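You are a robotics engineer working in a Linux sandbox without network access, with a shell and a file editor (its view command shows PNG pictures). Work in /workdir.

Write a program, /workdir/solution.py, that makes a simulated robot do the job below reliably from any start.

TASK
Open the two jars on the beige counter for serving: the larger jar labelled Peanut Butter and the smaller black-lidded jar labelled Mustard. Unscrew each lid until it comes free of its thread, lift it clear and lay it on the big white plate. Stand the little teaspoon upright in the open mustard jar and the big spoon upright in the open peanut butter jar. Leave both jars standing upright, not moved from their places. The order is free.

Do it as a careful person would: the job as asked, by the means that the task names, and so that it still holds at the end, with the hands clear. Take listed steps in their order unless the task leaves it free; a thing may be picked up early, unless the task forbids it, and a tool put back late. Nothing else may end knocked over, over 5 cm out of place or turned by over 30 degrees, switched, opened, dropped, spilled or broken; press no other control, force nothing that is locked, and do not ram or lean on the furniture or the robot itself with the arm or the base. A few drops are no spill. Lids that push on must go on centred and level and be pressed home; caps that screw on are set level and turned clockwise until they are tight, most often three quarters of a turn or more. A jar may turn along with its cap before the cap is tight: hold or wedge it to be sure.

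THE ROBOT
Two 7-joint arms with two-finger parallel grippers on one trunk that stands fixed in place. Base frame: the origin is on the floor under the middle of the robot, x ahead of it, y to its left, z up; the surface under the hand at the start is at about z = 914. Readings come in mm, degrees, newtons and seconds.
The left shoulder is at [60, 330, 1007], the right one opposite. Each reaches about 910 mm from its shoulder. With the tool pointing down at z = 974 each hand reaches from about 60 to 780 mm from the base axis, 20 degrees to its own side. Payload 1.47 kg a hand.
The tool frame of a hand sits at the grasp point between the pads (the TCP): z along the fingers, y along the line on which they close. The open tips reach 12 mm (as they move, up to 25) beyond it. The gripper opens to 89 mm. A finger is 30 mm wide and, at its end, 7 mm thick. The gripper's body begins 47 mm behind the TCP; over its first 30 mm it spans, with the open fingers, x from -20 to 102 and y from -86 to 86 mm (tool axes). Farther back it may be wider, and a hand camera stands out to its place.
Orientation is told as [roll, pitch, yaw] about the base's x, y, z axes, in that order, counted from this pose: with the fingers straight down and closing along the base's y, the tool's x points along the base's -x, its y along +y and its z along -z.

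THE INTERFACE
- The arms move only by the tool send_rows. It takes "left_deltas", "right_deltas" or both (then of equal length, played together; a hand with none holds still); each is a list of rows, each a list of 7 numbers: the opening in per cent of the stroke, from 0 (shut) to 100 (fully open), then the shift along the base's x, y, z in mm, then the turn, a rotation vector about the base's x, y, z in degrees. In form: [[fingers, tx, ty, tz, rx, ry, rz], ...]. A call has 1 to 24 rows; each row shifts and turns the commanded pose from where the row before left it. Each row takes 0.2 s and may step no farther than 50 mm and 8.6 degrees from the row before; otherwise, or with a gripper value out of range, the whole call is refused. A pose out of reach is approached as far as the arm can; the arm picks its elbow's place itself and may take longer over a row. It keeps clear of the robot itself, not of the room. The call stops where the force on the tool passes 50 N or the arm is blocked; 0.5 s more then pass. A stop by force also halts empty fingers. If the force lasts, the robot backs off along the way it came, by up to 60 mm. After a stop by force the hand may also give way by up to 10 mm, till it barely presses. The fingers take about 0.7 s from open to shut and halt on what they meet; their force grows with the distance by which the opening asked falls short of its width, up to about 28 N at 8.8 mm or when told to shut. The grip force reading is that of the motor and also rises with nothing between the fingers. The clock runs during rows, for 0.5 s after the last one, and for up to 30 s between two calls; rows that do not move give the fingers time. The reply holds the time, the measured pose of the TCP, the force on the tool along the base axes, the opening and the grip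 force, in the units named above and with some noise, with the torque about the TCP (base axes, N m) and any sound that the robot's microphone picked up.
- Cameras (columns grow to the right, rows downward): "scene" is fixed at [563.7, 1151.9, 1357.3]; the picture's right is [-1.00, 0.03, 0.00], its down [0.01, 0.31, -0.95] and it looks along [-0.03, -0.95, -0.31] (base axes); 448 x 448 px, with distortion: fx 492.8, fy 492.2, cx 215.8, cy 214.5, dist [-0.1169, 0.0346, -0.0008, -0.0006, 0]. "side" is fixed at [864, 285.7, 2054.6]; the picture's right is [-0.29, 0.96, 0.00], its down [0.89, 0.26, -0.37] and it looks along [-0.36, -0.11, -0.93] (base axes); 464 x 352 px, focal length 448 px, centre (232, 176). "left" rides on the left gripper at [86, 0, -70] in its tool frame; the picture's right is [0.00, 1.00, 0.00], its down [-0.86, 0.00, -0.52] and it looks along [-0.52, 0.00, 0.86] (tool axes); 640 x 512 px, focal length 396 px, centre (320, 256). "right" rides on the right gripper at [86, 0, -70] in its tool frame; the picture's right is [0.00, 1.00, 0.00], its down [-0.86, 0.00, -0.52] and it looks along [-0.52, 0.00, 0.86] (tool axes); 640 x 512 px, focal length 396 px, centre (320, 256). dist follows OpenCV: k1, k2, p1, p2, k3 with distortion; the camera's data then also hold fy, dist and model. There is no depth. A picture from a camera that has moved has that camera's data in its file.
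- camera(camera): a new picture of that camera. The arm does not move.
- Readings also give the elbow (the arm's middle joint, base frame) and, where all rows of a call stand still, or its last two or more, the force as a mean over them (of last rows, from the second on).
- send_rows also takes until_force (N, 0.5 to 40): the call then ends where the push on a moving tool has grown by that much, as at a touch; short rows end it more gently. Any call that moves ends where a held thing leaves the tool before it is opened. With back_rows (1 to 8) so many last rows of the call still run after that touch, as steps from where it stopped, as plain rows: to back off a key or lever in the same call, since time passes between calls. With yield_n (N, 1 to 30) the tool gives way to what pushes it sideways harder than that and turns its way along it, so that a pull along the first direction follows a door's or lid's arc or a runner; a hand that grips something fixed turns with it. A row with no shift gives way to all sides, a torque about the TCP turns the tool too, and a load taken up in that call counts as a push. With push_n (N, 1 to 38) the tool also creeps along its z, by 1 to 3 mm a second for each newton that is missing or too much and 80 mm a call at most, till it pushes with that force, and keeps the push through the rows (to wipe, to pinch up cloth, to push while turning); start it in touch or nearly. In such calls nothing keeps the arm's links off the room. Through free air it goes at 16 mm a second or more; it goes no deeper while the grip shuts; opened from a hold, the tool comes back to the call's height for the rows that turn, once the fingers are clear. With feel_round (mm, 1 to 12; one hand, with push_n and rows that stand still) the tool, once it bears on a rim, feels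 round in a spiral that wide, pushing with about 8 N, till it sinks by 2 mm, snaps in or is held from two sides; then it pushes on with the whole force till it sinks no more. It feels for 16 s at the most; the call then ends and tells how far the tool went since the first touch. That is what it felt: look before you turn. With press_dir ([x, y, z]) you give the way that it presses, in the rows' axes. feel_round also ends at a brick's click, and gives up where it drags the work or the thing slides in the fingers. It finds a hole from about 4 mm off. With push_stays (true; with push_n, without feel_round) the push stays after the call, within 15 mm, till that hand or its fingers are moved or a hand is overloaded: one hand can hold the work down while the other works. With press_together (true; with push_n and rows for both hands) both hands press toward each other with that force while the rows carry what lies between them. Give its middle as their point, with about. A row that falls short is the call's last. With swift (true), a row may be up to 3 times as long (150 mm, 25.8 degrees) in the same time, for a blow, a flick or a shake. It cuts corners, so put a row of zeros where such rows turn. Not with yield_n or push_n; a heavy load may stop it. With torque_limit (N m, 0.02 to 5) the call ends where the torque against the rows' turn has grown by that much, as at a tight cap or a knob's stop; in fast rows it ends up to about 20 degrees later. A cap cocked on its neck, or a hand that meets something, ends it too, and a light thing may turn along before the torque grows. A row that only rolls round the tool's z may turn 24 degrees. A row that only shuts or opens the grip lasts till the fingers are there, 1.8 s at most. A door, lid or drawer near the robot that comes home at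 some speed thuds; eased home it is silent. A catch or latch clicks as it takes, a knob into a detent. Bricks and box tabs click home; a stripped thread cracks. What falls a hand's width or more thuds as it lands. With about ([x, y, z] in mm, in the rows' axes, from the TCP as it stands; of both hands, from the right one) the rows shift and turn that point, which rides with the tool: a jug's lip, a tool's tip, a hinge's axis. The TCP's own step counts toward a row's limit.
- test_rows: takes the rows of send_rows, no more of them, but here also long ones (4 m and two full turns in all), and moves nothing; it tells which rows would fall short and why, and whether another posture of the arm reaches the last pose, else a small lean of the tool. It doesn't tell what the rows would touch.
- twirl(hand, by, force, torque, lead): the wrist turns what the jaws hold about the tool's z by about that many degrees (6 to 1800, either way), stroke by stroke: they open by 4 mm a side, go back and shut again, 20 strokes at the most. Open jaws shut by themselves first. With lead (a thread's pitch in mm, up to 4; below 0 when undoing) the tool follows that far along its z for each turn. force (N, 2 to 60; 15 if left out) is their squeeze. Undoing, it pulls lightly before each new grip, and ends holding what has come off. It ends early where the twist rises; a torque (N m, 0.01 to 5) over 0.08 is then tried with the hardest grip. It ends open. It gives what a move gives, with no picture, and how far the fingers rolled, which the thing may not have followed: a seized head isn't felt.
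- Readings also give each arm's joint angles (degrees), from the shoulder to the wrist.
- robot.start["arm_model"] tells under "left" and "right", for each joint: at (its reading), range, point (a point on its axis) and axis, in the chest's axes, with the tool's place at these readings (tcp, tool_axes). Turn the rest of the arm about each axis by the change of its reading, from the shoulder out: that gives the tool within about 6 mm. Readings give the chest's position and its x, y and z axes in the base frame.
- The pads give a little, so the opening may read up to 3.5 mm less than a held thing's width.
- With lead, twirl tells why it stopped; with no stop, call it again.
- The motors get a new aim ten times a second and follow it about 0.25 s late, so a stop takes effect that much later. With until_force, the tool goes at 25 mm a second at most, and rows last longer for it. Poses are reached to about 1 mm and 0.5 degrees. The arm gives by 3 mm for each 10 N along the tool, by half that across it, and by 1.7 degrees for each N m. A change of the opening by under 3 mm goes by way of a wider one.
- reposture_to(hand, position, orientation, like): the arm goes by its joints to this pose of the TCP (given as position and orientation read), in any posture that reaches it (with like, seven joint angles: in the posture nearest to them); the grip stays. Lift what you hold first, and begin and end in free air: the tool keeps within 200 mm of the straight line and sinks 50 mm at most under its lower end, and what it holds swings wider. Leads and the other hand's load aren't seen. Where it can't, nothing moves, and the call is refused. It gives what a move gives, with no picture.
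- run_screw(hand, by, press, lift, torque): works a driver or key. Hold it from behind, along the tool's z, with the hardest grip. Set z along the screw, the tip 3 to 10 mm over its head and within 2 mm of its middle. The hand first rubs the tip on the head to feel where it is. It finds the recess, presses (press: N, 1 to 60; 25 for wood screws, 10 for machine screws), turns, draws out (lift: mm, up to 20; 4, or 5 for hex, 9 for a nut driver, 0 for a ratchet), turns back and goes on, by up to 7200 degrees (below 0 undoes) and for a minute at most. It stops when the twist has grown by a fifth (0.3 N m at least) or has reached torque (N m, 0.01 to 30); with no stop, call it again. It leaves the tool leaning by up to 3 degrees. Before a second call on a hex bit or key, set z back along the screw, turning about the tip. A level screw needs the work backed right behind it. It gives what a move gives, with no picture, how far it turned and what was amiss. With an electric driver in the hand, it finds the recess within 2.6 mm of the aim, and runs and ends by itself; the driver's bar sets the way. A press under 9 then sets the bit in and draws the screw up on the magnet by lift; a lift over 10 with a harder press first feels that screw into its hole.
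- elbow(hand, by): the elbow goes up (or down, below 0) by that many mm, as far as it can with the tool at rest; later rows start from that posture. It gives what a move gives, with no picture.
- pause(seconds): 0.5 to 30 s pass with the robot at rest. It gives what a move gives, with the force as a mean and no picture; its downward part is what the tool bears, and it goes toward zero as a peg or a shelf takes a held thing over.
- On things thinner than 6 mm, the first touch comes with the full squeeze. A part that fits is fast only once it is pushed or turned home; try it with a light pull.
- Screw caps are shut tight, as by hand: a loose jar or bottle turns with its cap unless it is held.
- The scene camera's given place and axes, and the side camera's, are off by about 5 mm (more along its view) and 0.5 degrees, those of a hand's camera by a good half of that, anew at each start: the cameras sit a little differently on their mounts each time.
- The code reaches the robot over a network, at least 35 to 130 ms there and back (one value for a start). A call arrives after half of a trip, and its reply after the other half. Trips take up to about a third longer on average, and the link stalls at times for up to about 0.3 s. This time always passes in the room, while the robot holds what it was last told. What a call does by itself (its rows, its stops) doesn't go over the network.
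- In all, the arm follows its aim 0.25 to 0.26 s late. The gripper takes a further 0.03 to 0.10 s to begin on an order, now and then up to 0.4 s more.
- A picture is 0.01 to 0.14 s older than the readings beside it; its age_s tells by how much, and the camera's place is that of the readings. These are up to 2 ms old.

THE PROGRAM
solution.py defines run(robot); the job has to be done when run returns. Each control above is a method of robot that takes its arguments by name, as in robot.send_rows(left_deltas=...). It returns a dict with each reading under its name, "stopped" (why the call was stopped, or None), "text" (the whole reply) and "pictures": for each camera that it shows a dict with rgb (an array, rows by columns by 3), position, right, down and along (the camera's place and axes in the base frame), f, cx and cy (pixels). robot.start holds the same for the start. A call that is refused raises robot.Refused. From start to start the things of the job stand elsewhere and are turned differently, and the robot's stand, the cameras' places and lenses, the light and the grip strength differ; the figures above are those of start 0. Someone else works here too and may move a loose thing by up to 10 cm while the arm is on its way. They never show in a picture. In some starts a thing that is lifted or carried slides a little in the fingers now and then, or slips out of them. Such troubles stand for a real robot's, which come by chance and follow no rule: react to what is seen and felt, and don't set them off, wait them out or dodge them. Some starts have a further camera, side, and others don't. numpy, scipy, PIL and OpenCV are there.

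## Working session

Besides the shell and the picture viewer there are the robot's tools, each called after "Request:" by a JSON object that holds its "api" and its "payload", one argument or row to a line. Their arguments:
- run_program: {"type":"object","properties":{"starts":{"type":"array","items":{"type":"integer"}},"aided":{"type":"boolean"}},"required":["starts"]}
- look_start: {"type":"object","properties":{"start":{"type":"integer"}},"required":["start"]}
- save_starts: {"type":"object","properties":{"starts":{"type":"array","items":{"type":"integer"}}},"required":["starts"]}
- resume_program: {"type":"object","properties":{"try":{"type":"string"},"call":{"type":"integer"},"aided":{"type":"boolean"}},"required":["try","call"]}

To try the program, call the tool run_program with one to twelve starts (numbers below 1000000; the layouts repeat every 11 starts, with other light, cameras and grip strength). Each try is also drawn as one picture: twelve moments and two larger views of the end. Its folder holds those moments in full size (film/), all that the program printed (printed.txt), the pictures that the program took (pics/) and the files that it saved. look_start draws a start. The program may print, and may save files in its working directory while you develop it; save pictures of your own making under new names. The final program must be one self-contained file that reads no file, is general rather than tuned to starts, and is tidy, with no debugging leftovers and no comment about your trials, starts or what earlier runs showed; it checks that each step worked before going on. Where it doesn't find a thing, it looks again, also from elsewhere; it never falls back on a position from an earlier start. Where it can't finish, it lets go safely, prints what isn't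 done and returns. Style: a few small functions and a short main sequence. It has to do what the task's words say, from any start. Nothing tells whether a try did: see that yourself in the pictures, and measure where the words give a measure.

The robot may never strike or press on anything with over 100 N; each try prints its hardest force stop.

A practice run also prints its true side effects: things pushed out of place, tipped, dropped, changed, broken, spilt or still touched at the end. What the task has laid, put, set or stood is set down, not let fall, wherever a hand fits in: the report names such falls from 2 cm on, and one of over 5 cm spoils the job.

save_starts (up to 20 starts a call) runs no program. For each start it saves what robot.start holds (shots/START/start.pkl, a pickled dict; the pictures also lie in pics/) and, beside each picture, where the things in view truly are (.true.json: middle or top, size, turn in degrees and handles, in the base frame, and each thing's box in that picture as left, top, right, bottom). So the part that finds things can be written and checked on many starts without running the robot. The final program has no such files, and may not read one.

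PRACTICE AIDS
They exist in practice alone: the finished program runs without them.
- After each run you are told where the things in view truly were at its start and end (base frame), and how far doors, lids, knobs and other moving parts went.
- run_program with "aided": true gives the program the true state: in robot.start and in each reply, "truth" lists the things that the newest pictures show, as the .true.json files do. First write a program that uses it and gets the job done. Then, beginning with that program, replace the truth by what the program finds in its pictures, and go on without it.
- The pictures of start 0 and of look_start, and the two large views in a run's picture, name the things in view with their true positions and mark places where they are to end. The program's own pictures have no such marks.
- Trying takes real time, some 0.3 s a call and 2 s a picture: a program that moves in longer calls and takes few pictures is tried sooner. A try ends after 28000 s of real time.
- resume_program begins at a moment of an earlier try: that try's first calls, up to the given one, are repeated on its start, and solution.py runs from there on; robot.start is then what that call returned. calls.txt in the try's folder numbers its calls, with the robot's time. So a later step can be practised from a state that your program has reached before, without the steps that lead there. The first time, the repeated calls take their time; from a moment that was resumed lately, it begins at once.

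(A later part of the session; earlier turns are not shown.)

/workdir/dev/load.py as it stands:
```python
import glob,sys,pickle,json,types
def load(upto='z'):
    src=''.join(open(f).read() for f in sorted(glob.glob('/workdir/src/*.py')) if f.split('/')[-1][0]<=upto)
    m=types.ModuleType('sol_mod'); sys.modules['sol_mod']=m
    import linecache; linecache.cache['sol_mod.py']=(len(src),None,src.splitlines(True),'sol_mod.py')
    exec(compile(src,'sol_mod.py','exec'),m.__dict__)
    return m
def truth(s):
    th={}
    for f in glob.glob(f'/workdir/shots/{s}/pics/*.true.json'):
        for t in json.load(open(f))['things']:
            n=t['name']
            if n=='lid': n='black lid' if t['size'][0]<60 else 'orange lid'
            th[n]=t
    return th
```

```bash
cd /workdir; cat src/d_see.py
```

```text
# ---------------------------------------------------------------- seeing

# Outlines of round things: each is the silhouette of some level rings (radius, height).
RINGS = {
    MUSTARD.lid: [[(25, 1), (23.7, 10)]],
    PEANUT.lid: [[(36.5, 1), (36, 18)]],
    MUSTARD: [[(19, 84)], [(28.5, 53)]],
    PEANUT: [[(30.5, 84)], [(38.5, 12), (33, 107)]],
    PLATE: [[(135, 24)], [(78, 7)]],
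    SHAKER: [[(21.5, 0), (16.5, 75)]]}
# One side (along, across, height) of a lying spoon that is 189 long: half handle, half bowl.
SPOON_SIDE = np.array([(-95, 0, 2), (-92, 5.5, 1), (-68, 5.5, 1), (-45, 5, 3), (-22, 4, 8),
                       (0, 3, 12), (15, 2.5, 14), (30, 3.5, 14), (37, 11, 13), (46, 17, 12),
                       (59, 20, 12), (74, 18, 12), (87, 12.5, 12), (94, 4, 13), (94.5, 0, 13)])
# Edges of a fully open finger that stand out in the picture, in the tool frame.
FINGER_EDGES = np.array([[(14, 47.5, 11.2), (14, 51.5, 11.2)], [(9, 44.5, 11.2), (-12, 44.5, 11.2)],
                         [(-15.2, 44.5, 7), (-15.2, 44.5, -19)], [(14, 52.2, 9), (14, 52.2, -5)]])
# Things that look alike, in the order in which they are sought, with the least score that counts.
KINDS = (((PLATE,), 0.07), ((MUSTARD.lid, PEANUT.lid), 0.3), (JARS, 0.17),
         ((MUSTARD.spoon, PEANUT.spoon), 0.28), ((SHAKER,), 0.28))


def grid(*axes):
    return np.stack(np.meshgrid(*axes, indexing="ij"), -1).reshape(-1, len(axes)).astype(float)


def pieces(starts, ends, count):
    """Lines and their mirror images in y, cut into short ones: (start or end, line, xyz)."""
    points = np.linspace(starts, ends, count + 1, axis=1)[:, :, None] * [(1, 1, 1), (1, -1, 1)]
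    return np.stack([points[:, :-1], points[:, 1:]]).reshape(2, -1, 3)


def top_rated(score, candidates, count):
    chunks = np.array_split(candidates, 1 + len(candidates) // 2000)
    return candidates[np.argsort(-np.concatenate([score(chunk) for chunk in chunks]))[:count]]


def refine(score, candidates, free, step):
    """The best of the candidates with its score, its free entries improved in shrinking steps."""
    moves = grid(*[range(-2, 3) if is_free else [0] for is_free in free])
    while step > 0.2:
        winners = top_rated(partial(score, step=step), candidates, 6)
        step /= 2
        candidates = np.unique((winners[:, None] + moves * step).reshape(-1, len(free)), axis=0)
    return winners[0], score(winners[:1], step=2 * step)[0]


def overall(views):
    """Mean of the values (picture, candidate, point) in sight; too few of them count against it."""
    seen = np.isfinite(views).sum(0)
    means = np.nansum(views, 0) / np.maximum(seen, 1)
    return means.sum(1) / np.maximum((seen > 0).sum(1), 0.6 * seen.shape[1])


def edge_field(levels):
    """Thin ridges along the edges, as vectors with twice the angle of the gradient."""
    down, right = np.gradient(levels, axis=(0, 1))
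    doubled = ((right + 1j * down) ** 2).mean(2)
    doubled /= cv2.dilate(np.abs(doubled), np.ones((5, 5))) + 0.04 ** 2
    return np.dstack([doubled.real, doubled.imag])


def tints(levels):
    """Images, from 0 to 1, of how well the colours suit the counter and the things on it."""
    usual = np.float32(np.percentile(levels, 70, axis=(0, 1)))
    red, green, blue = cv2.split(levels - usual)
    images = {"counter": np.minimum(4 * red + 3, 2 - 8 * np.abs(red - blue)),
              MUSTARD.lid: (-red - 0.4) / 0.7,
              PEANUT.lid: np.minimum(red - blue - 0.2, 5 * (red - green))}
    lit = np.where(blue[..., None] > -0.5, levels, usual)
    ground = cv2.medianBlur(np.uint8(np.exp(lit) - 11.5), 81)
    red, _, blue = cv2.split(levels - np.log(np.float32(ground) + 12))
    steel = np.linalg.norm([1.4 * red, 5 * (blue - red), *np.gradient(7 * red)], axis=0) - 0.3
    images |= dict.fromkeys([MUSTARD.spoon, PEANUT.spoon, SHAKER], steel)
    return {thing: image.clip(0, 1) for thing, image in images.items()}


class Picture:
    """What a hand's camera sees: edges, tints and how deep the view is free of the robot."""

    def __init__(self, arm):
        arm.rest()
        shot = arm.robot.camera(camera=arm.side)["pictures"][arm.side]
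        lens = np.array([(shot["f"], 0, shot["cx"]), (0, shot["f"], shot["cy"]), (0, 0, 1)])
        self.matrix = lens @ [shot["right"], shot["down"], shot["along"]]
        self.position = np.array(shot["position"], float)
        self.focal, self.centre = shot["f"], (shot["cx"], shot["cy"])
        levels = cv2.GaussianBlur(np.log(np.float32(shot["rgb"]) + 12), (0, 0), 0.9)
        self.tints, self.fields = tints(levels), {0: edge_field(levels)}
        self.free_depth = np.full(levels.shape[:2], np.inf, np.float32)
        if arm.gap > OPEN - 1 and arm.camera_fit[1] < 0.4:
            arm.camera_fit = max(arm.camera_fit, self.fit_to_fingers(arm), key=lambda fit: fit[1])
        self.position += arm.pose[:3, :3] @ arm.camera_fit[0]
        self.mask_out(arm)
        self.mask_out(arm.other)

    def fit_to_fingers(self, arm):
        """How far the camera sits off its nominal place on the hand, and the score of that."""
        def score(offsets, step):
            lines = pieces(*FINGER_EDGES.swapaxes(0, 1), 8)[:, None] - offsets[:, None]
            return overall([self.alignment(apply(arm.pose, lines), max(3 * step, 1))])

        return refine(score, grid(range(-10, 11), range(-7, 8), range(-14, 15)), (1, 1, 1), 1)

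    def mask_out(self, arm):
        centres, radii = arm.model.balls(arm.joints[None], arm.gap, arm.load)
        centres = centres[0] - self.position
        rows, columns = self.free_depth.shape
        pixels = grid(range(2, rows, 4), range(2, columns, 4), [1])[:, (1, 0, 2)]
        rays = np.linalg.solve(self.matrix, pixels.T)
        tangents = (centres ** 2).sum(1, keepdims=True) - (radii[:, None] + 2) ** 2
        hits = centres @ rays / np.linalg.norm(rays, axis=0) > np.sqrt(np.abs(tangents))
        depths = np.where(hits & (tangents > 0), centres @ self.matrix[2, :, None], np.inf).min(0)
        depths = depths.reshape(rows // 4, -1).repeat(4, 0).repeat(4, 1)
        np.minimum(self.free_depth, depths, out=self.free_depth)

    def project(self, points):
        """Columns, rows and depths of points (candidate, point, xyz)."""
        matrix = np.column_stack([self.matrix, -self.matrix @ self.position])
        columns, rows, depths = cv2.split(cv2.transform(np.float32(points), matrix))
        depths = np.maximum(depths, 1)
        return columns / depths, rows / depths, depths

    def sample(self, image, points):
        """The channels of an image where the points show in it, NaN for those out of sight."""
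        *pixels, depths = self.project(points)
        in_sight = depths < cv2.remap(self.free_depth, *pixels, cv2.INTER_NEAREST)
        return np.where(in_sight, cv2.split(cv2.remap(image, *pixels, cv2.INTER_LINEAR)), np.nan)

    def edges(self, blur):
        if blur not in self.fields:
            self.fields[blur] = cv2.GaussianBlur(self.fields[0], (0, 0), blur)
        return self.fields[blur]

    def alignment(self, lines, blur):
        """For short lines, from -1 to 1: how clearly an edge runs along each."""
        right, down, _ = np.subtract(self.project(lines[1]), self.project(lines[0]))
        cosine, sine = self.sample(self.edges(blur), lines.mean(0))
        along = cosine * (down ** 2 - right ** 2) - 2 * sine * right * down
        return along / (down ** 2 + right ** 2 + 1e-6)


def placed(points, places):
    """A thing's points (..., point, xyz) at each of its places (x, y, height, heading)."""
    x, y, height, heading = places.T[..., None]
    flat = (points[..., None, :, :2] @ (1, 1j)) * np.exp(1j * np.radians(heading)) + x + 1j * y
    return np.stack([flat.real, flat.imag, COUNTER + height + points[..., None, :, 2]], -1)


def outline(thing, places, camera, every=1, swell=0):
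    """Short lines along the outline that a thing at each of the places shows to a camera."""
    if isinstance(thing, Spoon):
        outward = np.cross((0, 0, 1), np.gradient(SPOON_SIDE, axis=0))
        outward /= np.linalg.norm(outward, axis=1, keepdims=True)
        side = SPOON_SIDE * thing.length / 189 + swell * outward
        side[:, 1] = side[:, 1].clip(0)
        return placed(pieces(side[:-1], side[1:], 2)[:, ::every], places)
    circle = np.array([[direction(azimuth + half) for azimuth in range(0, 360, 9 * every)]
                       for half in (-3, 3)])[:, None]
    toward = (camera - places[:, :3]) @ circle.mean(0)[0].T
    below = camera[2] - COUNTER - places[:, 2, None, None]
    lines = []
    for rings in map(np.array, RINGS[thing]):
        outermost = rings[np.argmax((rings[:, 0] - toward[..., None]) / (below - rings[:, 1]), 2)]
        lines.append(circle * (outermost[..., :1] + swell) + outermost[..., 1:] * (0, 0, 1))
    return np.concatenate(lines, 2) + places[:, None, :3] + (0, 0, COUNTER)


def agreement(picture, thing, places, step, every):
    """How well edges and tints agree with each line of the outlines, give or take a step."""
    columns, rows, _ = picture.project(places[:, None, :3] + (0, 0, COUNTER))
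    off_centre = np.hypot(columns - picture.centre[0], rows - picture.centre[1])[:, 0]
    near = off_centre <= max(1.2 * picture.focal, off_centre.min())
    lines = partial(outline, thing, places[near], picture.position, every)
    blur = max(0.6 * step, 0.5) * picture.focal / (picture.position[2] - COUNTER)
    values = picture.alignment(lines(), max(blur, 0.8))
    if thing in picture.tints:
        inner, outer = (picture.sample(picture.tints[thing], lines(swell).mean(0))[0]
                        for swell in (-2 - step, 3 + step))
        values = (values + inner - outer) / 2
    result = np.full((len(places), values.shape[1]), np.nan)
    result[near] = values
    return result


def likeness(pictures, thing, places, step, every=1):
    """How well the pictures agree with a thing being at each of the places."""
    views = [agreement(picture, thing, places, step, every) for picture in pictures]
    if isinstance(thing, Spoon):
        quarters = [overall(half[..., side::2])
                    for half in np.split(np.array(views), 2, axis=2) for side in (0, 1)]
        return np.clip(quarters, 0.01, 1).prod(0) ** 0.25
    return overall(views)


def fit(pictures, thing, candidates):
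    """The place, near one of the candidates, that suits the pictures best, with its score."""
    free = (1, 1, 0, isinstance(thing, Spoon))
    place, _ = refine(partial(likeness, pictures, thing), candidates, free, 3)
    return Place(*place.tolist()), likeness(pictures, thing, place[None], 2)[0]


def search(pictures, thing, places):
    """Like fit, for very many places; a spoon is sought by its bowl and may head anywhere."""
    if isinstance(thing, Spoon):
        def blob(spots):
            rings = [placed(np.array([radius * direction(azimuth) for azimuth in range(0, 360, 40)])
                            + (0, 0, 8), spots) for radius in (thing.length / 20, thing.length / 5)]
            inner, outer = (overall([each.sample(each.tints[thing], ring)[0] for each in pictures])
                            for ring in rings)
            return inner - outer

        behind = [(*direction(angle) * -thing.length / 3, angle) for angle in range(0, 360, 4)]
        places = (top_rated(blob, places, 600)[:, None] + behind).reshape(-1, 4)
    rough = partial(likeness, pictures, thing, step=4, every=5)
    return fit(pictures, thing, top_rated(rough, places, 1500))


def counter_spots(pictures):
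    """A grid of places on as much of the counter as the pictures show."""
    xs, ys = range(250, 1050, 4), range(-850, 850, 4)
    spots = grid(xs, ys, [0], [0])
    points = spots[:, :3].reshape(len(xs), len(ys), 3) + (0, 0, COUNTER)
    bare = np.any([each.sample(each.tints["counter"], points)[0] > 0.5 for each in pictures], 0)
    bare = cv2.erode(np.uint8(bare), np.ones((9, 9)), borderValue=0)
    patches = cv2.findContours(bare, cv2.RETR_EXTERNAL, cv2.CHAIN_APPROX_SIMPLE)[0]
    if not patches:
        raise Trouble("the counter is not to be seen")
    hull = cv2.convexHull(max(patches, key=cv2.contourArea))
    return spots[cv2.fillConvexPoly(0 * bare, hull, 1).ravel() > 0]


def search_area(thing, spots, found):
    """Those spots that no found thing takes up, at the heights at which a thing may be there."""
    for other, place in found.items():
        if other != PLATE or thing in (*JARS, SHAKER):
            balls = move_balls(place.frame, other.balls())
            spots = spots[(cdist(spots[:, :2], balls[:, :2]) > balls[:, 3] + 8).all(1)]
        else:
            heights = np.interp(cdist(spots[:, :2], [place[:2]]), (WELL_RADIUS, PLATE.radius),
                                (WELL_FLOOR, PLATE.height - 5), right=0)
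            spots = spots + heights * (0, 0, 1, 0)
    seated = [spots * (1, 1, 0, 0) + (0, 0, jar.lid_seat, 0) for jar in JARS if jar.lid == thing]
    return np.vstack([spots, *seated])


def find_all(pictures, wanted):
    """The places of those wanted things that show; of look-alikes the clearest is taken first."""
    spots, found = counter_spots(pictures), {}
    for kind, least in KINDS:
        while missing := [thing for thing in kind if thing in wanted and thing not in found]:
            fits = {thing: search(pictures, thing, search_area(thing, spots, found))
                    for thing in missing}
            thing = max(fits, key=lambda thing: fits[thing][1])
            place, score = fits[thing]
            if score < least:
                break
            found[thing] = place
            found |= {jar: Place(*place[:2]) for jar in JARS
                      if (thing, place.height) == (jar.lid, jar.lid_seat)}
    return found


def find_near(picture, thing, place):
    """The exact place of a thing that should be at about this one, or None if it is not there."""
    headings = range(-20, 21, 4) if isinstance(thing, Spoon) else [0]
    around = grid(range(-24, 25, 3), range(-24, 25, 3), [0], headings)
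    found, score = fit([picture], thing, around + place)
    least = next(least for kind, least in KINDS if thing in kind)
    return found if score > least and found.distance(place) < 22 else None


def is_standing(picture, jar, place):
    """Whether a picture from the side shows a spoon's handle rising from a jar's mouth."""
    azimuth = np.angle(complex(*(place[:2] - picture.position[:2])), deg=True)
    behind = place.moved(jar.lid.radius, azimuth)._replace(heading=azimuth)
    upright = behind.frame @ turn("y", -90) @ shift(z=-COUNTER)
    leaning = grid(jar.spoon.length / 2 + np.arange(-20, 25, 2), range(-16, 17), [0],
                   range(156, 205, 2))
    handle = outline(jar.spoon, leaning, picture.position)[:, :, :16]
    values = np.nan_to_num(picture.alignment(apply(upright, handle), 1.2))
    parts = values.reshape(len(leaning), 4, 2, 2).mean(2)
    return np.clip(parts, 0.01, 1).prod((1, 2)).max() ** (1 / 8) > 0.12
```

```bash
cd /workdir; cat dev/fake.py; echo ------; cat dev/trace.py; echo ------; cat dev/st0.py; echo -----; cat dev/logpics.py; echo -----; cat dev/jarwatch.py; ls runs | tail -30; du -sh runs; df -h . | tail -1
```

```text
"""kinematic stand-in for the robot, to test the planning on many layouts"""
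import sys,time,math,io,contextlib; sys.path.insert(0,'/workdir/dev')
from load import *
S=load('g'); import numpy as np
from scipy.spatial.transform import Rotation as Rot
ns=dict(S.__dict__); exec(open('/workdir/dev/aided.py').read(),ns); S.truth_places=ns['truth_places']
exec(open('/workdir/dev/trace.py').read(),S.__dict__)
class Fake:
    class Refused(Exception): pass
    def __init__(s,st,places):
        s.start=st; s.K={h:S.Kinematics(st,h) for h in('left','right')}; s.q={h:np.array(st[h+'_joint angles']) for h in s.K}
        s.cmd={h:s.K[h].poses(s.q[h][None])[0] for h in s.K}; s.gap={h:89. for h in s.K}; s.t=0; s.worst=99; s.high=0; s.lim=99; s.calls=0; s.places=places
    def out(s):
        s.calls+=1; d={'stopped':None,'time':s.t}
        for h in s.K:
            P=s.K[h].poses(s.q[h][None])[0]
            d.update({h+'_position':P[:3,3],h+'_orientation':Rot.from_matrix(P[:3,:3]@S.TOOL_DOWN).as_euler('xyz',degrees=True),h+'_joint angles':s.q[h],h+'_finger_gap':s.gap[h],h+'_mean force':[0,0,0],h+'_finger_force':20,h+'_moment':[0,0,0],h+'_wrist_force':[0,0,0]})
        return d
    def check(s):
        d=S.distance_between(*[s.K[h].balls(s.q[h][None],s.gap[h]) for h in s.K])[0,0]; 
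        if d<s.worst:
            import inspect; s.worst=d; s.where=[f'{f.function}:{f.lineno}' for f in inspect.stack()[2:9] if 'sol_mod' in f.filename][1:] if d<5 else getattr(s,'where','')
        for a in SC[-1].arms if SC else ():
            if a.hold: s.high=max(s.high,S.carried(a,s.K[a.side].poses(s.q[a.side][None]))[0,2]-914)
        for h in s.K:
            l=np.minimum(s.q[h]-s.K[h].limits[:,0],s.K[h].limits[:,1]-s.q[h]).min()
            if l<min(3,s.lim):
                import inspect; s.where=(h,s.q[h].round(),[f'{f.function}:{f.lineno}' for f in inspect.stack()[2:9] if 'sol_mod' in f.filename][1:])
            s.lim=min(s.lim,l)
    def send_rows(s,left_deltas=None,right_deltas=None,**k):
        h='left' if left_deltas else 'right'
        for r in left_deltas or right_deltas:
            assert np.linalg.norm(r[1:4])<=50 and np.linalg.norm(r[4:])<=8.6 and 0<=r[0]<=100,r
            c=s.cmd[h].copy(); c[:3,3]+=r[1:4]; c[:3,:3]=Rot.from_rotvec(r[4:],degrees=True).as_matrix()@c[:3,:3]; s.cmd[h]=c
            s.q[h]=s.K[h].solve(s.q[h][None],c[None],3)[0][0]; s.t+=.2
            if r[0]>0: s.gap[h]=r[0]*.89
            s.check()
        s.t+=.6; return s.out()
    def reposture_to(s,hand,position,orientation,like):
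        q0=s.q[hand]; s.t+=.6+np.abs(like-q0).max()/50
        for f in np.linspace(0,1,12): s.q[hand]=q0+(np.array(like)-q0)*f; s.check()
        s.cmd[hand]=s.K[hand].poses(s.q[hand][None])[0]; return s.out()
    def pause(s,seconds): s.t+=seconds; return s.out()
def close_on(arm,hold): arm.opening=0; arm.robot.gap[arm.side]=hold.width; arm.grip(0)
S.close_on=close_on
_feel=S.feel_to
S.feel_to=lambda arm,*poses,beyond=0,slack=4:_feel(arm,*poses,slack=slack)
def ttf(arm,lid,stroke):
    for i in range(5):
        if i: arm.grip(arm.gap+14); arm.glide(*stroke[::-1],spin=40)
        close_on(arm,lid); arm.glide(*stroke[1:],spin=30)
S.turn_till_free=ttf
S.Picture=lambda arm:arm
S.find_near=lambda p,t,place:place
S.find_grip=lambda p,arm:arm.hold.grip
S.is_standing=lambda *a:True
SC=[]
_i=S.Scene.__init__
def ini(self,r): _i(self,r); SC.append(self)
S.Scene.__init__=ini
_sv=S.Scene.survey
def sv(self): self.old=dict(self.places); _sv(self)
S.Scene.survey=sv
S.find_all=lambda pics,loose: SC[-1].old or {S.SHAKER:S.Place(2000,0)}|dict(pics[0].robot.places)
SHK={0:(682,-200),4:(850,-35)}
def layout(seed):
    s=seed%11; th=truth(s)
    if s+11<20: th.update({k:v for k,v in truth(s+11).items() if k not in th})
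    P=S.truth_places(th.values())
    if s in SHK: P[S.SHAKER]=S.Place(*SHK[s])
    if seed>=11:
        rng=np.random.default_rng(seed); sc=S.Scene.__new__(S.Scene); sc.places=P; sc.standing=set(); sc.arms=()
        for k in rng.permutation(5)[:3]:
            t=[S.MUSTARD,S.PEANUT,S.PLATE,S.MUSTARD.spoon,S.PEANUT.spoon][k]
            for _ in range(30):
                n=P[t].moved(rng.uniform(30,100),rng.uniform(0,360),rng.uniform(-180,180) if k>2 else 0)
                if sc.room_for(t,n,getattr(t,'lid',None))>35 and 330<n.x<900:
                    P[t]=n
                    if k<2: P[t.lid]=n._replace(height=t.lid_seat)
                    break
    return pickle.load(open(f'/workdir/shots/{seed%20}/start.pkl','rb')),P
if __name__=='__main__':
    import warnings; warnings.simplefilter('ignore')
    verbose='-v' in sys.argv
    for seed in [int(a) for a in sys.argv[1:] if a!='-v']:
        S.RNG=np.random.default_rng(seed); st,P=layout(seed); r=Fake(st,P); buf=io.StringIO(); t=time.process_time()
        with contextlib.redirect_stdout(buf):
            try: S.run(r)
            except S.Trouble as e: print('Trouble FINAL',e)
        sc=SC[-1]; txt=buf.getvalue()
        print('seed',seed,'lids',[sc.on_plate(j.lid) for j in S.JARS],'spoons',len(sc.standing),'time %.0f calls %d cpu %.0f armroom %.0f limit %.0f'%(r.t,r.calls,time.process_time()-t,r.worst,r.lim),r.where,'high %.0f'%r.high,'aside',txt.count('set_aside'),'shift',txt.count('shift_spoon'),dict(S.Counter(l[9:] for l in txt.splitlines() if l.startswith('Trouble'))),flush=True)
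        if verbose: print({k.name:np.round(v).tolist() for k,v in P.items()}); print('\n'.join(l for l in txt.splitlines() if 'stroke' not in l))
------
# ---- practice only: tracing
import time, os
def _short(v):
    if isinstance(v,Plan): return f'<{v.arm.side} {np.round(v.choice).tolist()} merit {v.merit:.1f}>'+(_short(v.partner) if v.partner else '')
    if isinstance(v,(Round,Spoon)): return v.name
    if isinstance(v,Hold): return 'hold '+v.thing.name
    if isinstance(v,Place): return str(np.round(v).tolist())
    if isinstance(v,Arm): return v.side
    if isinstance(v,str): return v
    if isinstance(v,(tuple,list)) and v and isinstance(v[0],Plan): return ' '.join(map(_short,v[:2]))
    return ''
_RD={}
def _wrap(name):
    f=globals()[name]
    def g(*a,**k):
        t=time.process_time()
        try: r=f(*a,**k)
        except Exception as e:
            print(f"[{_RD['r']['time']:.0f}] {name} {' '.join(map(_short,a))} !! {e!r}",flush=True); raise
        arm=[x for x in a if isinstance(x,Arm)]
        print(f"[{_RD['r']['time']:.0f}] {name} {' '.join(filter(None,map(_short,a)))} -> {_short(r)} cpu {time.process_time()-t:.1f}",(f"z {arm[0].pose[2,3]:.1f} gap {arm[0].gap}" if arm else ''),flush=True); return r
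    globals()[name]=g
for _n in 'plan_unscrewing take_lid stand_spoon pick_up put_down'.split(): _wrap(_n)
_send=Arm.send
def _send2(self,rows,**k):
    s=_send(self,rows,**k)
    if s and 'as much as was asked' not in s: print('   STOP',self.side,s,self.reading('position'))
    if 0 and abs(sum(r[6] for r in rows))>40 and self.opening==0 and np.abs(self.reading('moment')).max()>.25: print('   stroke M',self.reading('moment'),'F',self.reading('wrist_force'),'gap',self.gap,[(t['name'][:4],t['yaw'],t['centre']) for t in self.readings.get('truth',[]) if t['name'][:3] in('lid','mus','pea') and math.dist(t['centre'][:2],self.pose[:2,3])<40])
    return s
Arm.send=_send2
_swing=Arm.swing
def _swing2(self,q):
    try: _swing(self,q)
    except self.robot.Refused as e: print('   REFUSED',self.side); raise
    if np.abs(self.joints-q).max()>16: print('   swing off',self.side,q.round(),(self.joints-q).round())
Arm.swing=_swing2
_init=Scene.__init__
def _init2(self,robot):
    if 'arm_model' not in robot.start: robot.start.update(ST0)
    _init(self,robot); _RD['r']=self.arms[0].readings
Scene.__init__=_init2
_st=swing_through
def swing_through(arm,a,b):
    _st(arm,a,b)
    if b[3]>=FOLDED and np.abs(arm.joints-b).max()>8: print('   folded',arm.side,a.round(),b.round(),'off',(arm.joints-b).round())
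_ptj=plans_to_jar
def plans_to_jar(scene,jar,arm):
    r=_ptj(scene,jar,arm)
    if arm.hold and r and r[0].merit<-8: print('   to jar',_short(r[0]),r[0].joints[0].round(),r[0].joints[-1].round())
    return r
------
ST0={'arm_model': {'left': {'at': [54.41, -23.51, -9.83, 79.68, -4.68, 123.44, -137.21], 'range': [[-175.0, 175.0], [-116.0, 118.0], [-175.0, 175.0], [-3.0, 181.0], [-175.0, 175.0], [-95.0, 178.0], [-175.0, 175.0]], 'point': [[60.0, 330.0, 0.0], [60.0, 330.0, 0.0], [-8.0, 425.1, 268.7], [26.9, 391.7, 289.3], [209.7, 231.1, 542.5], [209.7, 231.1, 542.5], [265.4, 179.5, 445.5]], 'axis': [[0.0, 0.0, -1.0], [0.8132, 0.582, 0.0], [0.2322, -0.3244, -0.917], [0.7101, 0.7008, -0.0681], [-0.6123, 0.5669, -0.5511], [0.6794, 0.7338, 0.0], [0.0, 0.0, 1.0]], 'slides': [False, False, False, False, False, False, False], 'tcp': [265.4, 179.5, 295.7], 'tool_axes': [[-1.0, 0.0001, 0.0], [0.0001, 1.0, 0.0], [0.0, 0.0, -1.0]]}, 'right': {'at': [38.86, -13.7, 4.27, 82.51, 1.14, 111.08, -136.49], 'range': [[-175.0, 175.0], [-116.0, 118.0], [-175.0, 175.0], [-3.0, 181.0], [-175.0, 175.0], [-95.0, 178.0], [-175.0, 175.0]], 'point': [[60.0, -330.0, 0.0], [60.0, -330.0, 0.0], [6.0, -373.5, 284.7], [43.1, -338.6, 297.1], [253.9, -137.2, 492.9], [253.9, -137.2, 492.9], [309.1, -84.9, 396.0]], 'axis': [[0.0, 0.0, 1.0], [-0.6274, 0.7787, 0.0], [-0.1844, -0.1486, 0.9716], [-0.682, 0.7312, -0.0176], [0.6777, 0.6408, 0.3607], [-0.6873, 0.7264, 0.001], [0.0001, 0.0015, -1.0]], 'slides': [False, False, False, False, False, False, False], 'tcp': [309.2, -84.6, 246.2], 'tool_axes': [[-1.0, 0.0016, -0.0001], [0.0016, 1.0, 0.0015], [0.0001, 0.0015, -1.0]]}}, 'chest position': [-0.1, 0.0, 1007.0]}
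-----
# ---- practice only: logs the pictures and compares what was found with the truth, if there is one
import pickle, inspect
LOG=[]
def truth_places(truth):
    out={}
    for t in truth:
        n=t['name']; c=t['centre']
        if n=='lid':
            jar=MUSTARD if max(t['size'])<60 else PEANUT
            h=c[2]-COUNTER-jar.lid.height/2
            if h<130: out[jar.lid]=Place(c[0],c[1],jar.lid_seat if h>40 else 6 if h>3 else 0)
        elif n in('spoon','teaspoon'):
            if abs(t['tilt']-90)>45 and COUNTER<c[2]<COUNTER+40: out[(PEANUT if n=='spoon' else MUSTARD).spoon]=Place(c[0],c[1],0,t['yaw'])
        else:
            k={'dinner plate':PLATE,'salt shaker':SHAKER,MUSTARD.name:MUSTARD,PEANUT.name:PEANUT}.get(n)
            if k: out[k]=Place(*c[:2])
    return out
_pinit=Picture.__init__
def _pinit2(self,arm):
    cam=arm.robot.camera; box={}
    class R:
        def __getattr__(s,k): return getattr(rob,k)
        def camera(s,camera): box['o']=cam(camera=camera); return box['o']
    rob=arm.robot; arm.robot=R()
    try: _pinit(self,arm)
    finally: arm.robot=rob
    o=box['o']; p=dict(o['pictures'][arm.side]); p['truth']=o.get('truth',[]); self.truth=truth_places(p['truth'])
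    p['by']=[{'look_at':'look_down'}.get(f.function,f.function) for f in inspect.stack()[1:7] if f.function!='g'][:3]; p['side']=arm.side
    p['readings']={k:v for k,v in arm.readings.items() if k.startswith(('left_','right_','time'))}
    p['holds']={a.side:a.hold and (a.hold.thing.name,a.hold.grip,a.hold.width) for a in(arm,arm.other)}
    p['png']=cv2.imencode('.png',p.pop('rgb'))[1]; LOG.append(p)
    pickle.dump({'model':{k:arm.robot.start[k] for k in('arm_model','chest position')},'log':LOG},open('log.pkl','wb'))
Picture.__init__=_pinit2
_fa,_fn=find_all,find_near
def find_all(pictures,wanted):
    F=_fa(pictures,wanted); T={}
    for p in pictures: T.update(p.truth)
    if T: print('   survey',len(LOG),' '.join(f"{t.name[:5]}:{'%.0f'%F[t].distance(T[t]) if t in F and t in T else 'FALSE' if t in F else 'MISSED' if t in T else '-'}" for t in wanted))
    else: print('   survey',len(LOG),' '.join(f"{t.name[:5]}:{np.round(F[t]).astype(int).tolist() if t in F else '-'}" for t in wanted))
    return F
def find_near(picture,thing,place):
    f=_fn(picture,thing,place); t=picture.truth.get(thing)
    if t and (f.distance(t)>2.5 if f else True): print('   near',len(LOG)-1,thing.name,'err',f and np.round(np.subtract(f,t),1),'was off',round(place.distance(t)))
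    return f
-----
# ---- practice only: prints the jars' true places whenever they change
_send3=Arm.send; _LAST={}
def _send4(self,rows,**k):
    s=_send3(self,rows,**k)
    for t in self.readings.get('truth',[]):
        if t['name'].endswith('jar'):
            now=np.array([*t['centre'],t['yaw'],t['tilt']]); old=_LAST.setdefault(t['name'],now)
            if np.abs(now-old).max()>1.5:
                _LAST[t['name']]=now; o=self.other
                print('   JAR',t['name'][:4],now,self.side,'rows',len(rows),np.sum(rows,0)[1:].round(1),'gap',self.gap,self.reading('finger_force'),'M',self.reading('moment'),'F',self.reading('wrist_force'),'| other gap',o.gap,o.reading('finger_force'),'M',o.reading('moment'),'F',o.reading('wrist_force'))
    return s
Arm.send=_send4
029_start5
030_start5
031_start5
032_start5
033_start5
034_start5
035_start5
036_start5
037_start5
038_start0
038_start1
038_start5
038_start9
039_start22
039_start25
039_start29
040_start100
040_start101
040_start102
040_start103
040_start104
040_start105
040_start106
040_start107
040_start108
040_start109
040_start110
041_start102
041_start103
041_start108
1.7G	runs
/dev/vda        252G  3.2G   78G   4% /
```

```bash
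cd /workdir; cp bak/solution_040.py solution.py; cut -c1-220 runs/041_start102/printed.txt | head -90; ls runs/041_start102; echo; cut -c1-220 runs/041_start103/printed.txt | grep -v JAR | head -50
```

```text
   survey 6 orang:1 peanu:1 shake:1 teasp:2 musta:1 big s:1 black:1 plate:1
[29] plan_unscrewing mustard jar -> <left [300, 35] merit -54.0><right [100, 16] merit -16.6> cpu 5.5 
[158] put_down left [827.0, 146.0, 6.0, 30.0] ->  cpu 0.4 z 1035.9 gap 88.2
[158] plan_unscrewing peanut butter jar -> <left [105, 105] merit -16.1><right [100, 10] merit -9.3> cpu 3.4 
[263] put_down left [763.0, 185.0, 6.0, 150.0] ->  cpu 0.4 z 1032.1 gap 87.5
   STOP right stopped in row 7 (right hand): the held thing left the tool; the commanded pose is now the measured one [ 392.9 -336.9 1016.7]
[289] pick_up  <right [420.0, -316.0, 0.0, 35.0] merit -12.5> hold teaspoon !! Trouble('the right hand did not get through: stopped in row 7 (right hand): the held thing left the tool; the commanded pose is now the measu
Trouble: the right hand did not get through: stopped in row 7 (right hand): the held thing left the tool; the commanded pose is now the measured one
   survey 22 orang:2 peanu:1 shake:1 teasp:1 musta:2 big s:1 black:1 plate:1
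   near 23 teaspoon err [ 3.2 -0.1  0.   2.4] was off 1
   STOP right stopped in row 4 (right hand): the held thing left the tool; the commanded pose is now the measured one [ 390.8 -338.1  971.1]
[374] pick_up  <right [417.0, -317.0, 0.0, 35.0] merit -12.6> hold teaspoon !! Trouble('the right hand did not get through: stopped in row 4 (right hand): the held thing left the tool; the commanded pose is now the measu
Trouble: the right hand did not get through: stopped in row 4 (right hand): the held thing left the tool; the commanded pose is now the measured one
   survey 30 orang:2 peanu:0 shake:1 teasp:2 musta:2 big s:1 black:1 plate:1
   STOP right stopped in row 3 (right hand): the held thing left the tool; the commanded pose is now the measured one [ 390.  -342.7  956.3]
[456] pick_up  <right [419.0, -323.0, 0.0, 32.0] merit -12.5> hold teaspoon !! Trouble('the right hand did not get through: stopped in row 3 (right hand): the held thing left the tool; the commanded pose is now the measu
Trouble: the right hand did not get through: stopped in row 3 (right hand): the held thing left the tool; the commanded pose is now the measured one
   survey 38 orang:2 peanu:1 shake:1 teasp:2 musta:2 big s:1 black:1 plate:1
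[537] pick_up <right [388.0, -302.0, 0.0, 48.0] merit -14.4> hold teaspoon ->  cpu 0.6 
[539] stand_spoon  mustard jar right !! Trouble('the right arm was stopped: stopped (right hand): the held thing left the tool; the commanded pose is now the measured one')
Trouble: the right arm was stopped: stopped (right hand): the held thing left the tool; the commanded pose is now the measured one
   survey 46 orang:2 peanu:1 shake:1 teasp:- musta:2 big s:1 black:1 plate:0
   survey 54 orang:2 peanu:1 shake:1 teasp:- musta:1 big s:1 black:1 plate:1
   swing off right [-22.   2.  12. 114.  67.  47. -98.] [ 20.  -0. -20.  -0.   1.   1.  -0.]
Trouble: the teaspoon is not to be seen
   survey 63 orang:2 peanu:0 shake:1 teasp:- musta:2 big s:1 black:1 plate:1
   survey 71 orang:2 peanu:1 shake:1 teasp:- musta:0 big s:1 black:1 plate:1
[835] pick_up  <left [516.0, 550.0, 0.0, 10.0] merit -4.8> hold big spoon !! Trouble('the left hand has no proper hold of the big spoon')
Trouble: the left hand has no proper hold of the big spoon
   survey 80 orang:2 peanu:1 shake:1 big s:1 musta:2 black:1 plate:1
[915] pick_up <left [506.0, 604.0, 0.0, 17.0] merit -4.3> hold big spoon ->  cpu 0.6 
[945] stand_spoon peanut butter jar left ->  cpu 2.2 z 1078.6 gap 88.3
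   survey 89 orang:2 peanu:0 shake:1 musta:2 black:1 plate:1
The job is done.
calls.txt
film
film.png
log.pkl
pics
printed.txt
solution.py

   survey 6 peanu:0 shake:3 musta:2 big s:3 orang:0 teasp:3 black:2 plate:2
[32] plan_unscrewing mustard jar -> <left [255, 45] merit -36.6><right [70, 24] merit -14.0> cpu 6.4 
[153] put_down left [899.0, 280.0, 6.0, 345.0] ->  cpu 0.4 z 1038.2 gap 89.0
[153] plan_unscrewing peanut butter jar -> <left [285, 45] merit -50.8><right [110, 24] merit -27.0> cpu 4.5 
[258] put_down left [850.0, 226.0, 6.0, 30.0] ->  cpu 0.3 z 1033.2 gap 87.8
   STOP left stopped in row 7 (left hand): the held thing left the tool; the commanded pose is now the measured one [ 536.4 -102.5 1028.8]
[281] pick_up  <left [571.0, -95.0, 0.0, 12.0] merit -2.9> hold teaspoon !! Trouble('the left hand did not get through: stopped in row 7 (left hand): the held thing left the tool; the commanded pose is now the measured o
Trouble: the left hand did not get through: stopped in row 7 (left hand): the held thing left the tool; the commanded pose is now the measured one
   survey 22 peanu:2 shake:2 musta:2 big s:3 orang:2 teasp:1 black:3 plate:4
[362] pick_up <left [559.0, -96.0, 0.0, 9.0] merit -2.9> hold teaspoon ->  cpu 0.6 
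[366] stand_spoon  mustard jar left !! Trouble('the left arm was stopped: stopped (left hand): the held thing left the tool; the commanded pose is now the measured one')
Trouble: the left arm was stopped: stopped (left hand): the held thing left the tool; the commanded pose is now the measured one
   survey 30 peanu:2 shake:2 musta:2 big s:3 orang:2 teasp:2 black:3 plate:3
Trouble: there is no way to reach the teaspoon
   survey 37 peanu:2 shake:3 musta:2 big s:3 orang:1 teasp:2 black:1 plate:3
Trouble: there is no way to reach the teaspoon
   survey 44 peanu:3 shake:2 musta:2 big s:3 orang:2 teasp:2 black:3 plate:3
Trouble: there is no way to reach the teaspoon
   survey 51 peanu:1 shake:2 musta:2 big s:3 orang:1 teasp:2 black:2 plate:2
Trouble: there is no way to reach the teaspoon
   survey 58 peanu:2 shake:3 musta:2 big s:3 orang:1 teasp:3 black:2 plate:3
Trouble: there is no way to reach the teaspoon
   survey 65 peanu:2 shake:3 musta:2 big s:3 orang:2 teasp:2 black:3 plate:3
Trouble: there is no way to reach the teaspoon
   survey 72 peanu:2 shake:3 musta:2 big s:3 orang:2 teasp:2 black:3 plate:3
[836] pick_up  <left [524.0, 455.0, 0.0, 270.0] merit -1.1> hold big spoon !! Trouble('the left hand has no proper hold of the big spoon')
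Trouble: the left hand has no proper hold of the big spoon
   survey 80 peanu:3 shake:3 musta:2 big s:3 orang:2 teasp:3 black:3 plate:3
[911] pick_up <left [445.0, 460.0, 0.0, 278.0] merit -4.3> hold big spoon ->  cpu 0.6 
[938] stand_spoon peanut butter jar left ->  cpu 1.7 z 1079.3 gap 88.8
   survey 89 peanu:3 shake:2 musta:2 orang:2 teasp:3 black:3 plate:3
Trouble: there is no way to reach the teaspoon
   survey 96 peanu:3 shake:3 musta:2 orang:2 teasp:2 black:3 plate:3
Trouble: there is no way to reach the teaspoon
   survey 103 peanu:3 shake:2 musta:2 orang:2 teasp:2 black:3 plate:3
Trouble: there is no way to reach the teaspoon
   survey 110 peanu:2 shake:2 musta:2 orang:1 teasp:2 black:0 plate:2
Trouble: there is no way to reach the teaspoon
   survey 117 peanu:2 shake:2 musta:2 orang:1 teasp:3 black:2 plate:3
Trouble: there is no way to reach the teaspoon
   survey 124 peanu:2 shake:2 musta:2 orang:0 teasp:2 black:2 plate:3
Trouble: there is no way to reach the teaspoon
   survey 131 peanu:3 shake:2 musta:2 orang:2 teasp:2 black:3 plate:3
   survey 137 peanu:2 shake:3 musta:2 orang:2 teasp:2 black:3 plate:3
Not done: the teaspoon does not stand in the mustard jar
```

```bash
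cd /workdir; export OMP_NUM_THREADS=1 OPENBLAS_NUM_THREADS=1; cat dev/load.py dev/pv.py dev/p16.py; (time python dev/fake.py 0 1 2 3 4 5 > /tmp/f1.txt) 2>&1 | grep real & python dev/fake.py 6 7 8 9 10 > /tmp/f2.txt; wait; cat /tmp/f1.txt /tmp/f2.txt | cut -c1-250
```

```text
import glob,sys,pickle,json,types
def load(upto='z'):
    src=''.join(open(f).read() for f in sorted(glob.glob('/workdir/src/*.py')) if f.split('/')[-1][0]<=upto)
    m=types.ModuleType('sol_mod'); sys.modules['sol_mod']=m
    import linecache; linecache.cache['sol_mod.py']=(len(src),None,src.splitlines(True),'sol_mod.py')
    exec(compile(src,'sol_mod.py','exec'),m.__dict__)
    return m
def truth(s):
    th={}
    for f in glob.glob(f'/workdir/shots/{s}/pics/*.true.json'):
        for t in json.load(open(f))['things']:
            n=t['name']
            if n=='lid': n='black lid' if t['size'][0]<60 else 'orange lid'
            th[n]=t
    return th
# offline perception harness
import sys,time; sys.path.insert(0,'/workdir/dev')
from logs import *
from load import load
S=load('d')
ns=dict(S.__dict__); exec(open('/workdir/dev/aided.py').read(),ns); truth_places=ns['truth_places']
THINGS={t.name:t for j in S.JARS for t in(j,j.lid,j.spoon)}; THINGS.update(plate=S.PLATE,shaker=S.SHAKER)
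class Rob:
    def __init__(s,D): s.start=D['model']; s.p=None
    def camera(s,camera): return {'pictures':{camera:s.p}}
    def pause(s,seconds): return {}
class Run:
    def __init__(s,D):
        s.D=D; s.rob=Rob(D); s.rd=dict(D['log'][0]['readings'])
        s.arms={k:S.Arm(s.rob,k,s.rd) for k in('left','right')}
        s.arms['left'].other=s.arms['right']; s.arms['right'].other=s.arms['left']
    def pic(s,i):
        p=s.D['log'][i]; s.rob.p=p; s.rd.update(p['readings'])
        for k,h in p['holds'].items(): s.arms[k].hold=h and S.Hold(THINGS[h[0]],h[1],h[2])
        P=S.Picture(s.arms[p['side']]); P.truth=truth_places(p['truth']); P.raw=p; return P
def px(P,th,pl):
    L=S.outline(th,np.array([pl],float),P.position)
    return np.stack([np.stack(P.project(l)[:2],-1)[0] for l in L],1)
def draw(P,items,gamma=.7):
    im=(255*(P.raw['rgb'][...,::-1]/255.)**gamma).astype(np.uint8).copy()
    m=np.isfinite(P.free_depth); im[m]=im[m]*.7+np.array([60,0,0])
    for th,pl,col in items:
        for a in px(P,th,pl):
            if np.abs(a).max()<3000: cv2.line(im,tuple((a[0]*16).round().astype(int)),tuple(((a[0]*.4+a[1]*.6)*16).round().astype(int)),col,1,cv2.LINE_AA,4)
    return im
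def zoom(P,items,n=600,pad=40):
    q=px(P,*items[0][:2]).reshape(-1,2); lo,hi=q.min(0),q.max(0); size=(hi-lo).max()+pad; lo=(lo+hi)/2-size/2; k=n/size
    im=cv2.warpAffine((255*(P.raw['rgb'][...,::-1]/255.)**.7).astype(np.uint8),np.array([[k,0,-lo[0]*k],[0,k,-lo[1]*k]]),(n,n),flags=cv2.INTER_CUBIC)
    for th,pl,col in items:
        for a in px(P,th,pl):
            a=(a-lo)*k*16
            if np.abs(a).max()<1e6: cv2.line(im,tuple((a[0]*.8+a[1]*.2).round().astype(int)),tuple((a[0]*.2+a[1]*.8).round().astype(int)),col,1,cv2.LINE_AA,4)
    return im
def seen(P,th,pl): return np.isfinite(P.alignment(S.outline(th,np.array([pl],float),P.position),1.)).mean()
def sheet(ims,c,path='/tmp/m.png'):
    while len(ims)%c: ims.append(ims[0]*0)
    cv2.imwrite(path,np.vstack([np.hstack(ims[i:i+c]) for i in range(0,len(ims),c)]))
from pv import *
def sc(P,jar,pl,full=False):
    a,p,e=S.standing_score(P,jar,pl)
    return f'{a:.2f} end {e:.2f}'+(f' {p[[0,1,3]]}' if full else '')
for name,D in logs(sys.argv[1]):
    R=Run(D)
    for i,p in enumerate(D['log']):
        if p['by'][0]=='stand_spoon':
            P=R.pic(i); xy=p['readings'][p['side']+'_position'][:2]
            jar=min([j for j in S.JARS if j in P.truth],key=lambda j:P.truth[j].distance(xy)); pl=P.truth[jar]
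            az=np.degrees(np.arctan2(*(np.array(pl[:2])-xy)[::-1]))
            print('%-14s'%name,i,jar.name[:4],'side',sc(P,jar,pl,1),'  off',[sc(P,jar,pl.moved(d,az+a)) for a in(-90,90) for d in (55,90)])
real	3m10.492s
seed 0 lids [True, True] spoons 2 time 246 calls 144 cpu 32 armroom 16 limit 31  high 152 aside 0 shift 0 {}
seed 1 lids [True, True] spoons 2 time 265 calls 162 cpu 35 armroom 11 limit 28  high 152 aside 0 shift 0 {}
seed 2 lids [True, True] spoons 2 time 246 calls 145 cpu 28 armroom 15 limit 18  high 154 aside 0 shift 0 {}
seed 3 lids [True, True] spoons 2 time 240 calls 146 cpu 21 armroom 13 limit 12  high 155 aside 0 shift 0 {}
seed 4 lids [True, True] spoons 2 time 240 calls 140 cpu 26 armroom 8 limit 32  high 152 aside 0 shift 0 {}
seed 5 lids [True, True] spoons 2 time 262 calls 157 cpu 43 armroom 16 limit 22  high 152 aside 0 shift 0 {}
seed 6 lids [True, True] spoons 2 time 248 calls 146 cpu 34 armroom 16 limit 12  high 152 aside 0 shift 0 {}
seed 7 lids [True, True] spoons 2 time 271 calls 156 cpu 47 armroom 16 limit 32  high 156 aside 0 shift 0 {}
seed 8 lids [True, True] spoons 2 time 262 calls 162 cpu 34 armroom 11 limit 15  high 152 aside 0 shift 0 {}
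seed 9 lids [True, True] spoons 2 time 249 calls 148 cpu 34 armroom 12 limit 19  high 152 aside 0 shift 0 {}
seed 10 lids [True, True] spoons 2 time 266 calls 156 cpu 60 armroom 10 limit 13  high 463 aside 0 shift 0 {}
```

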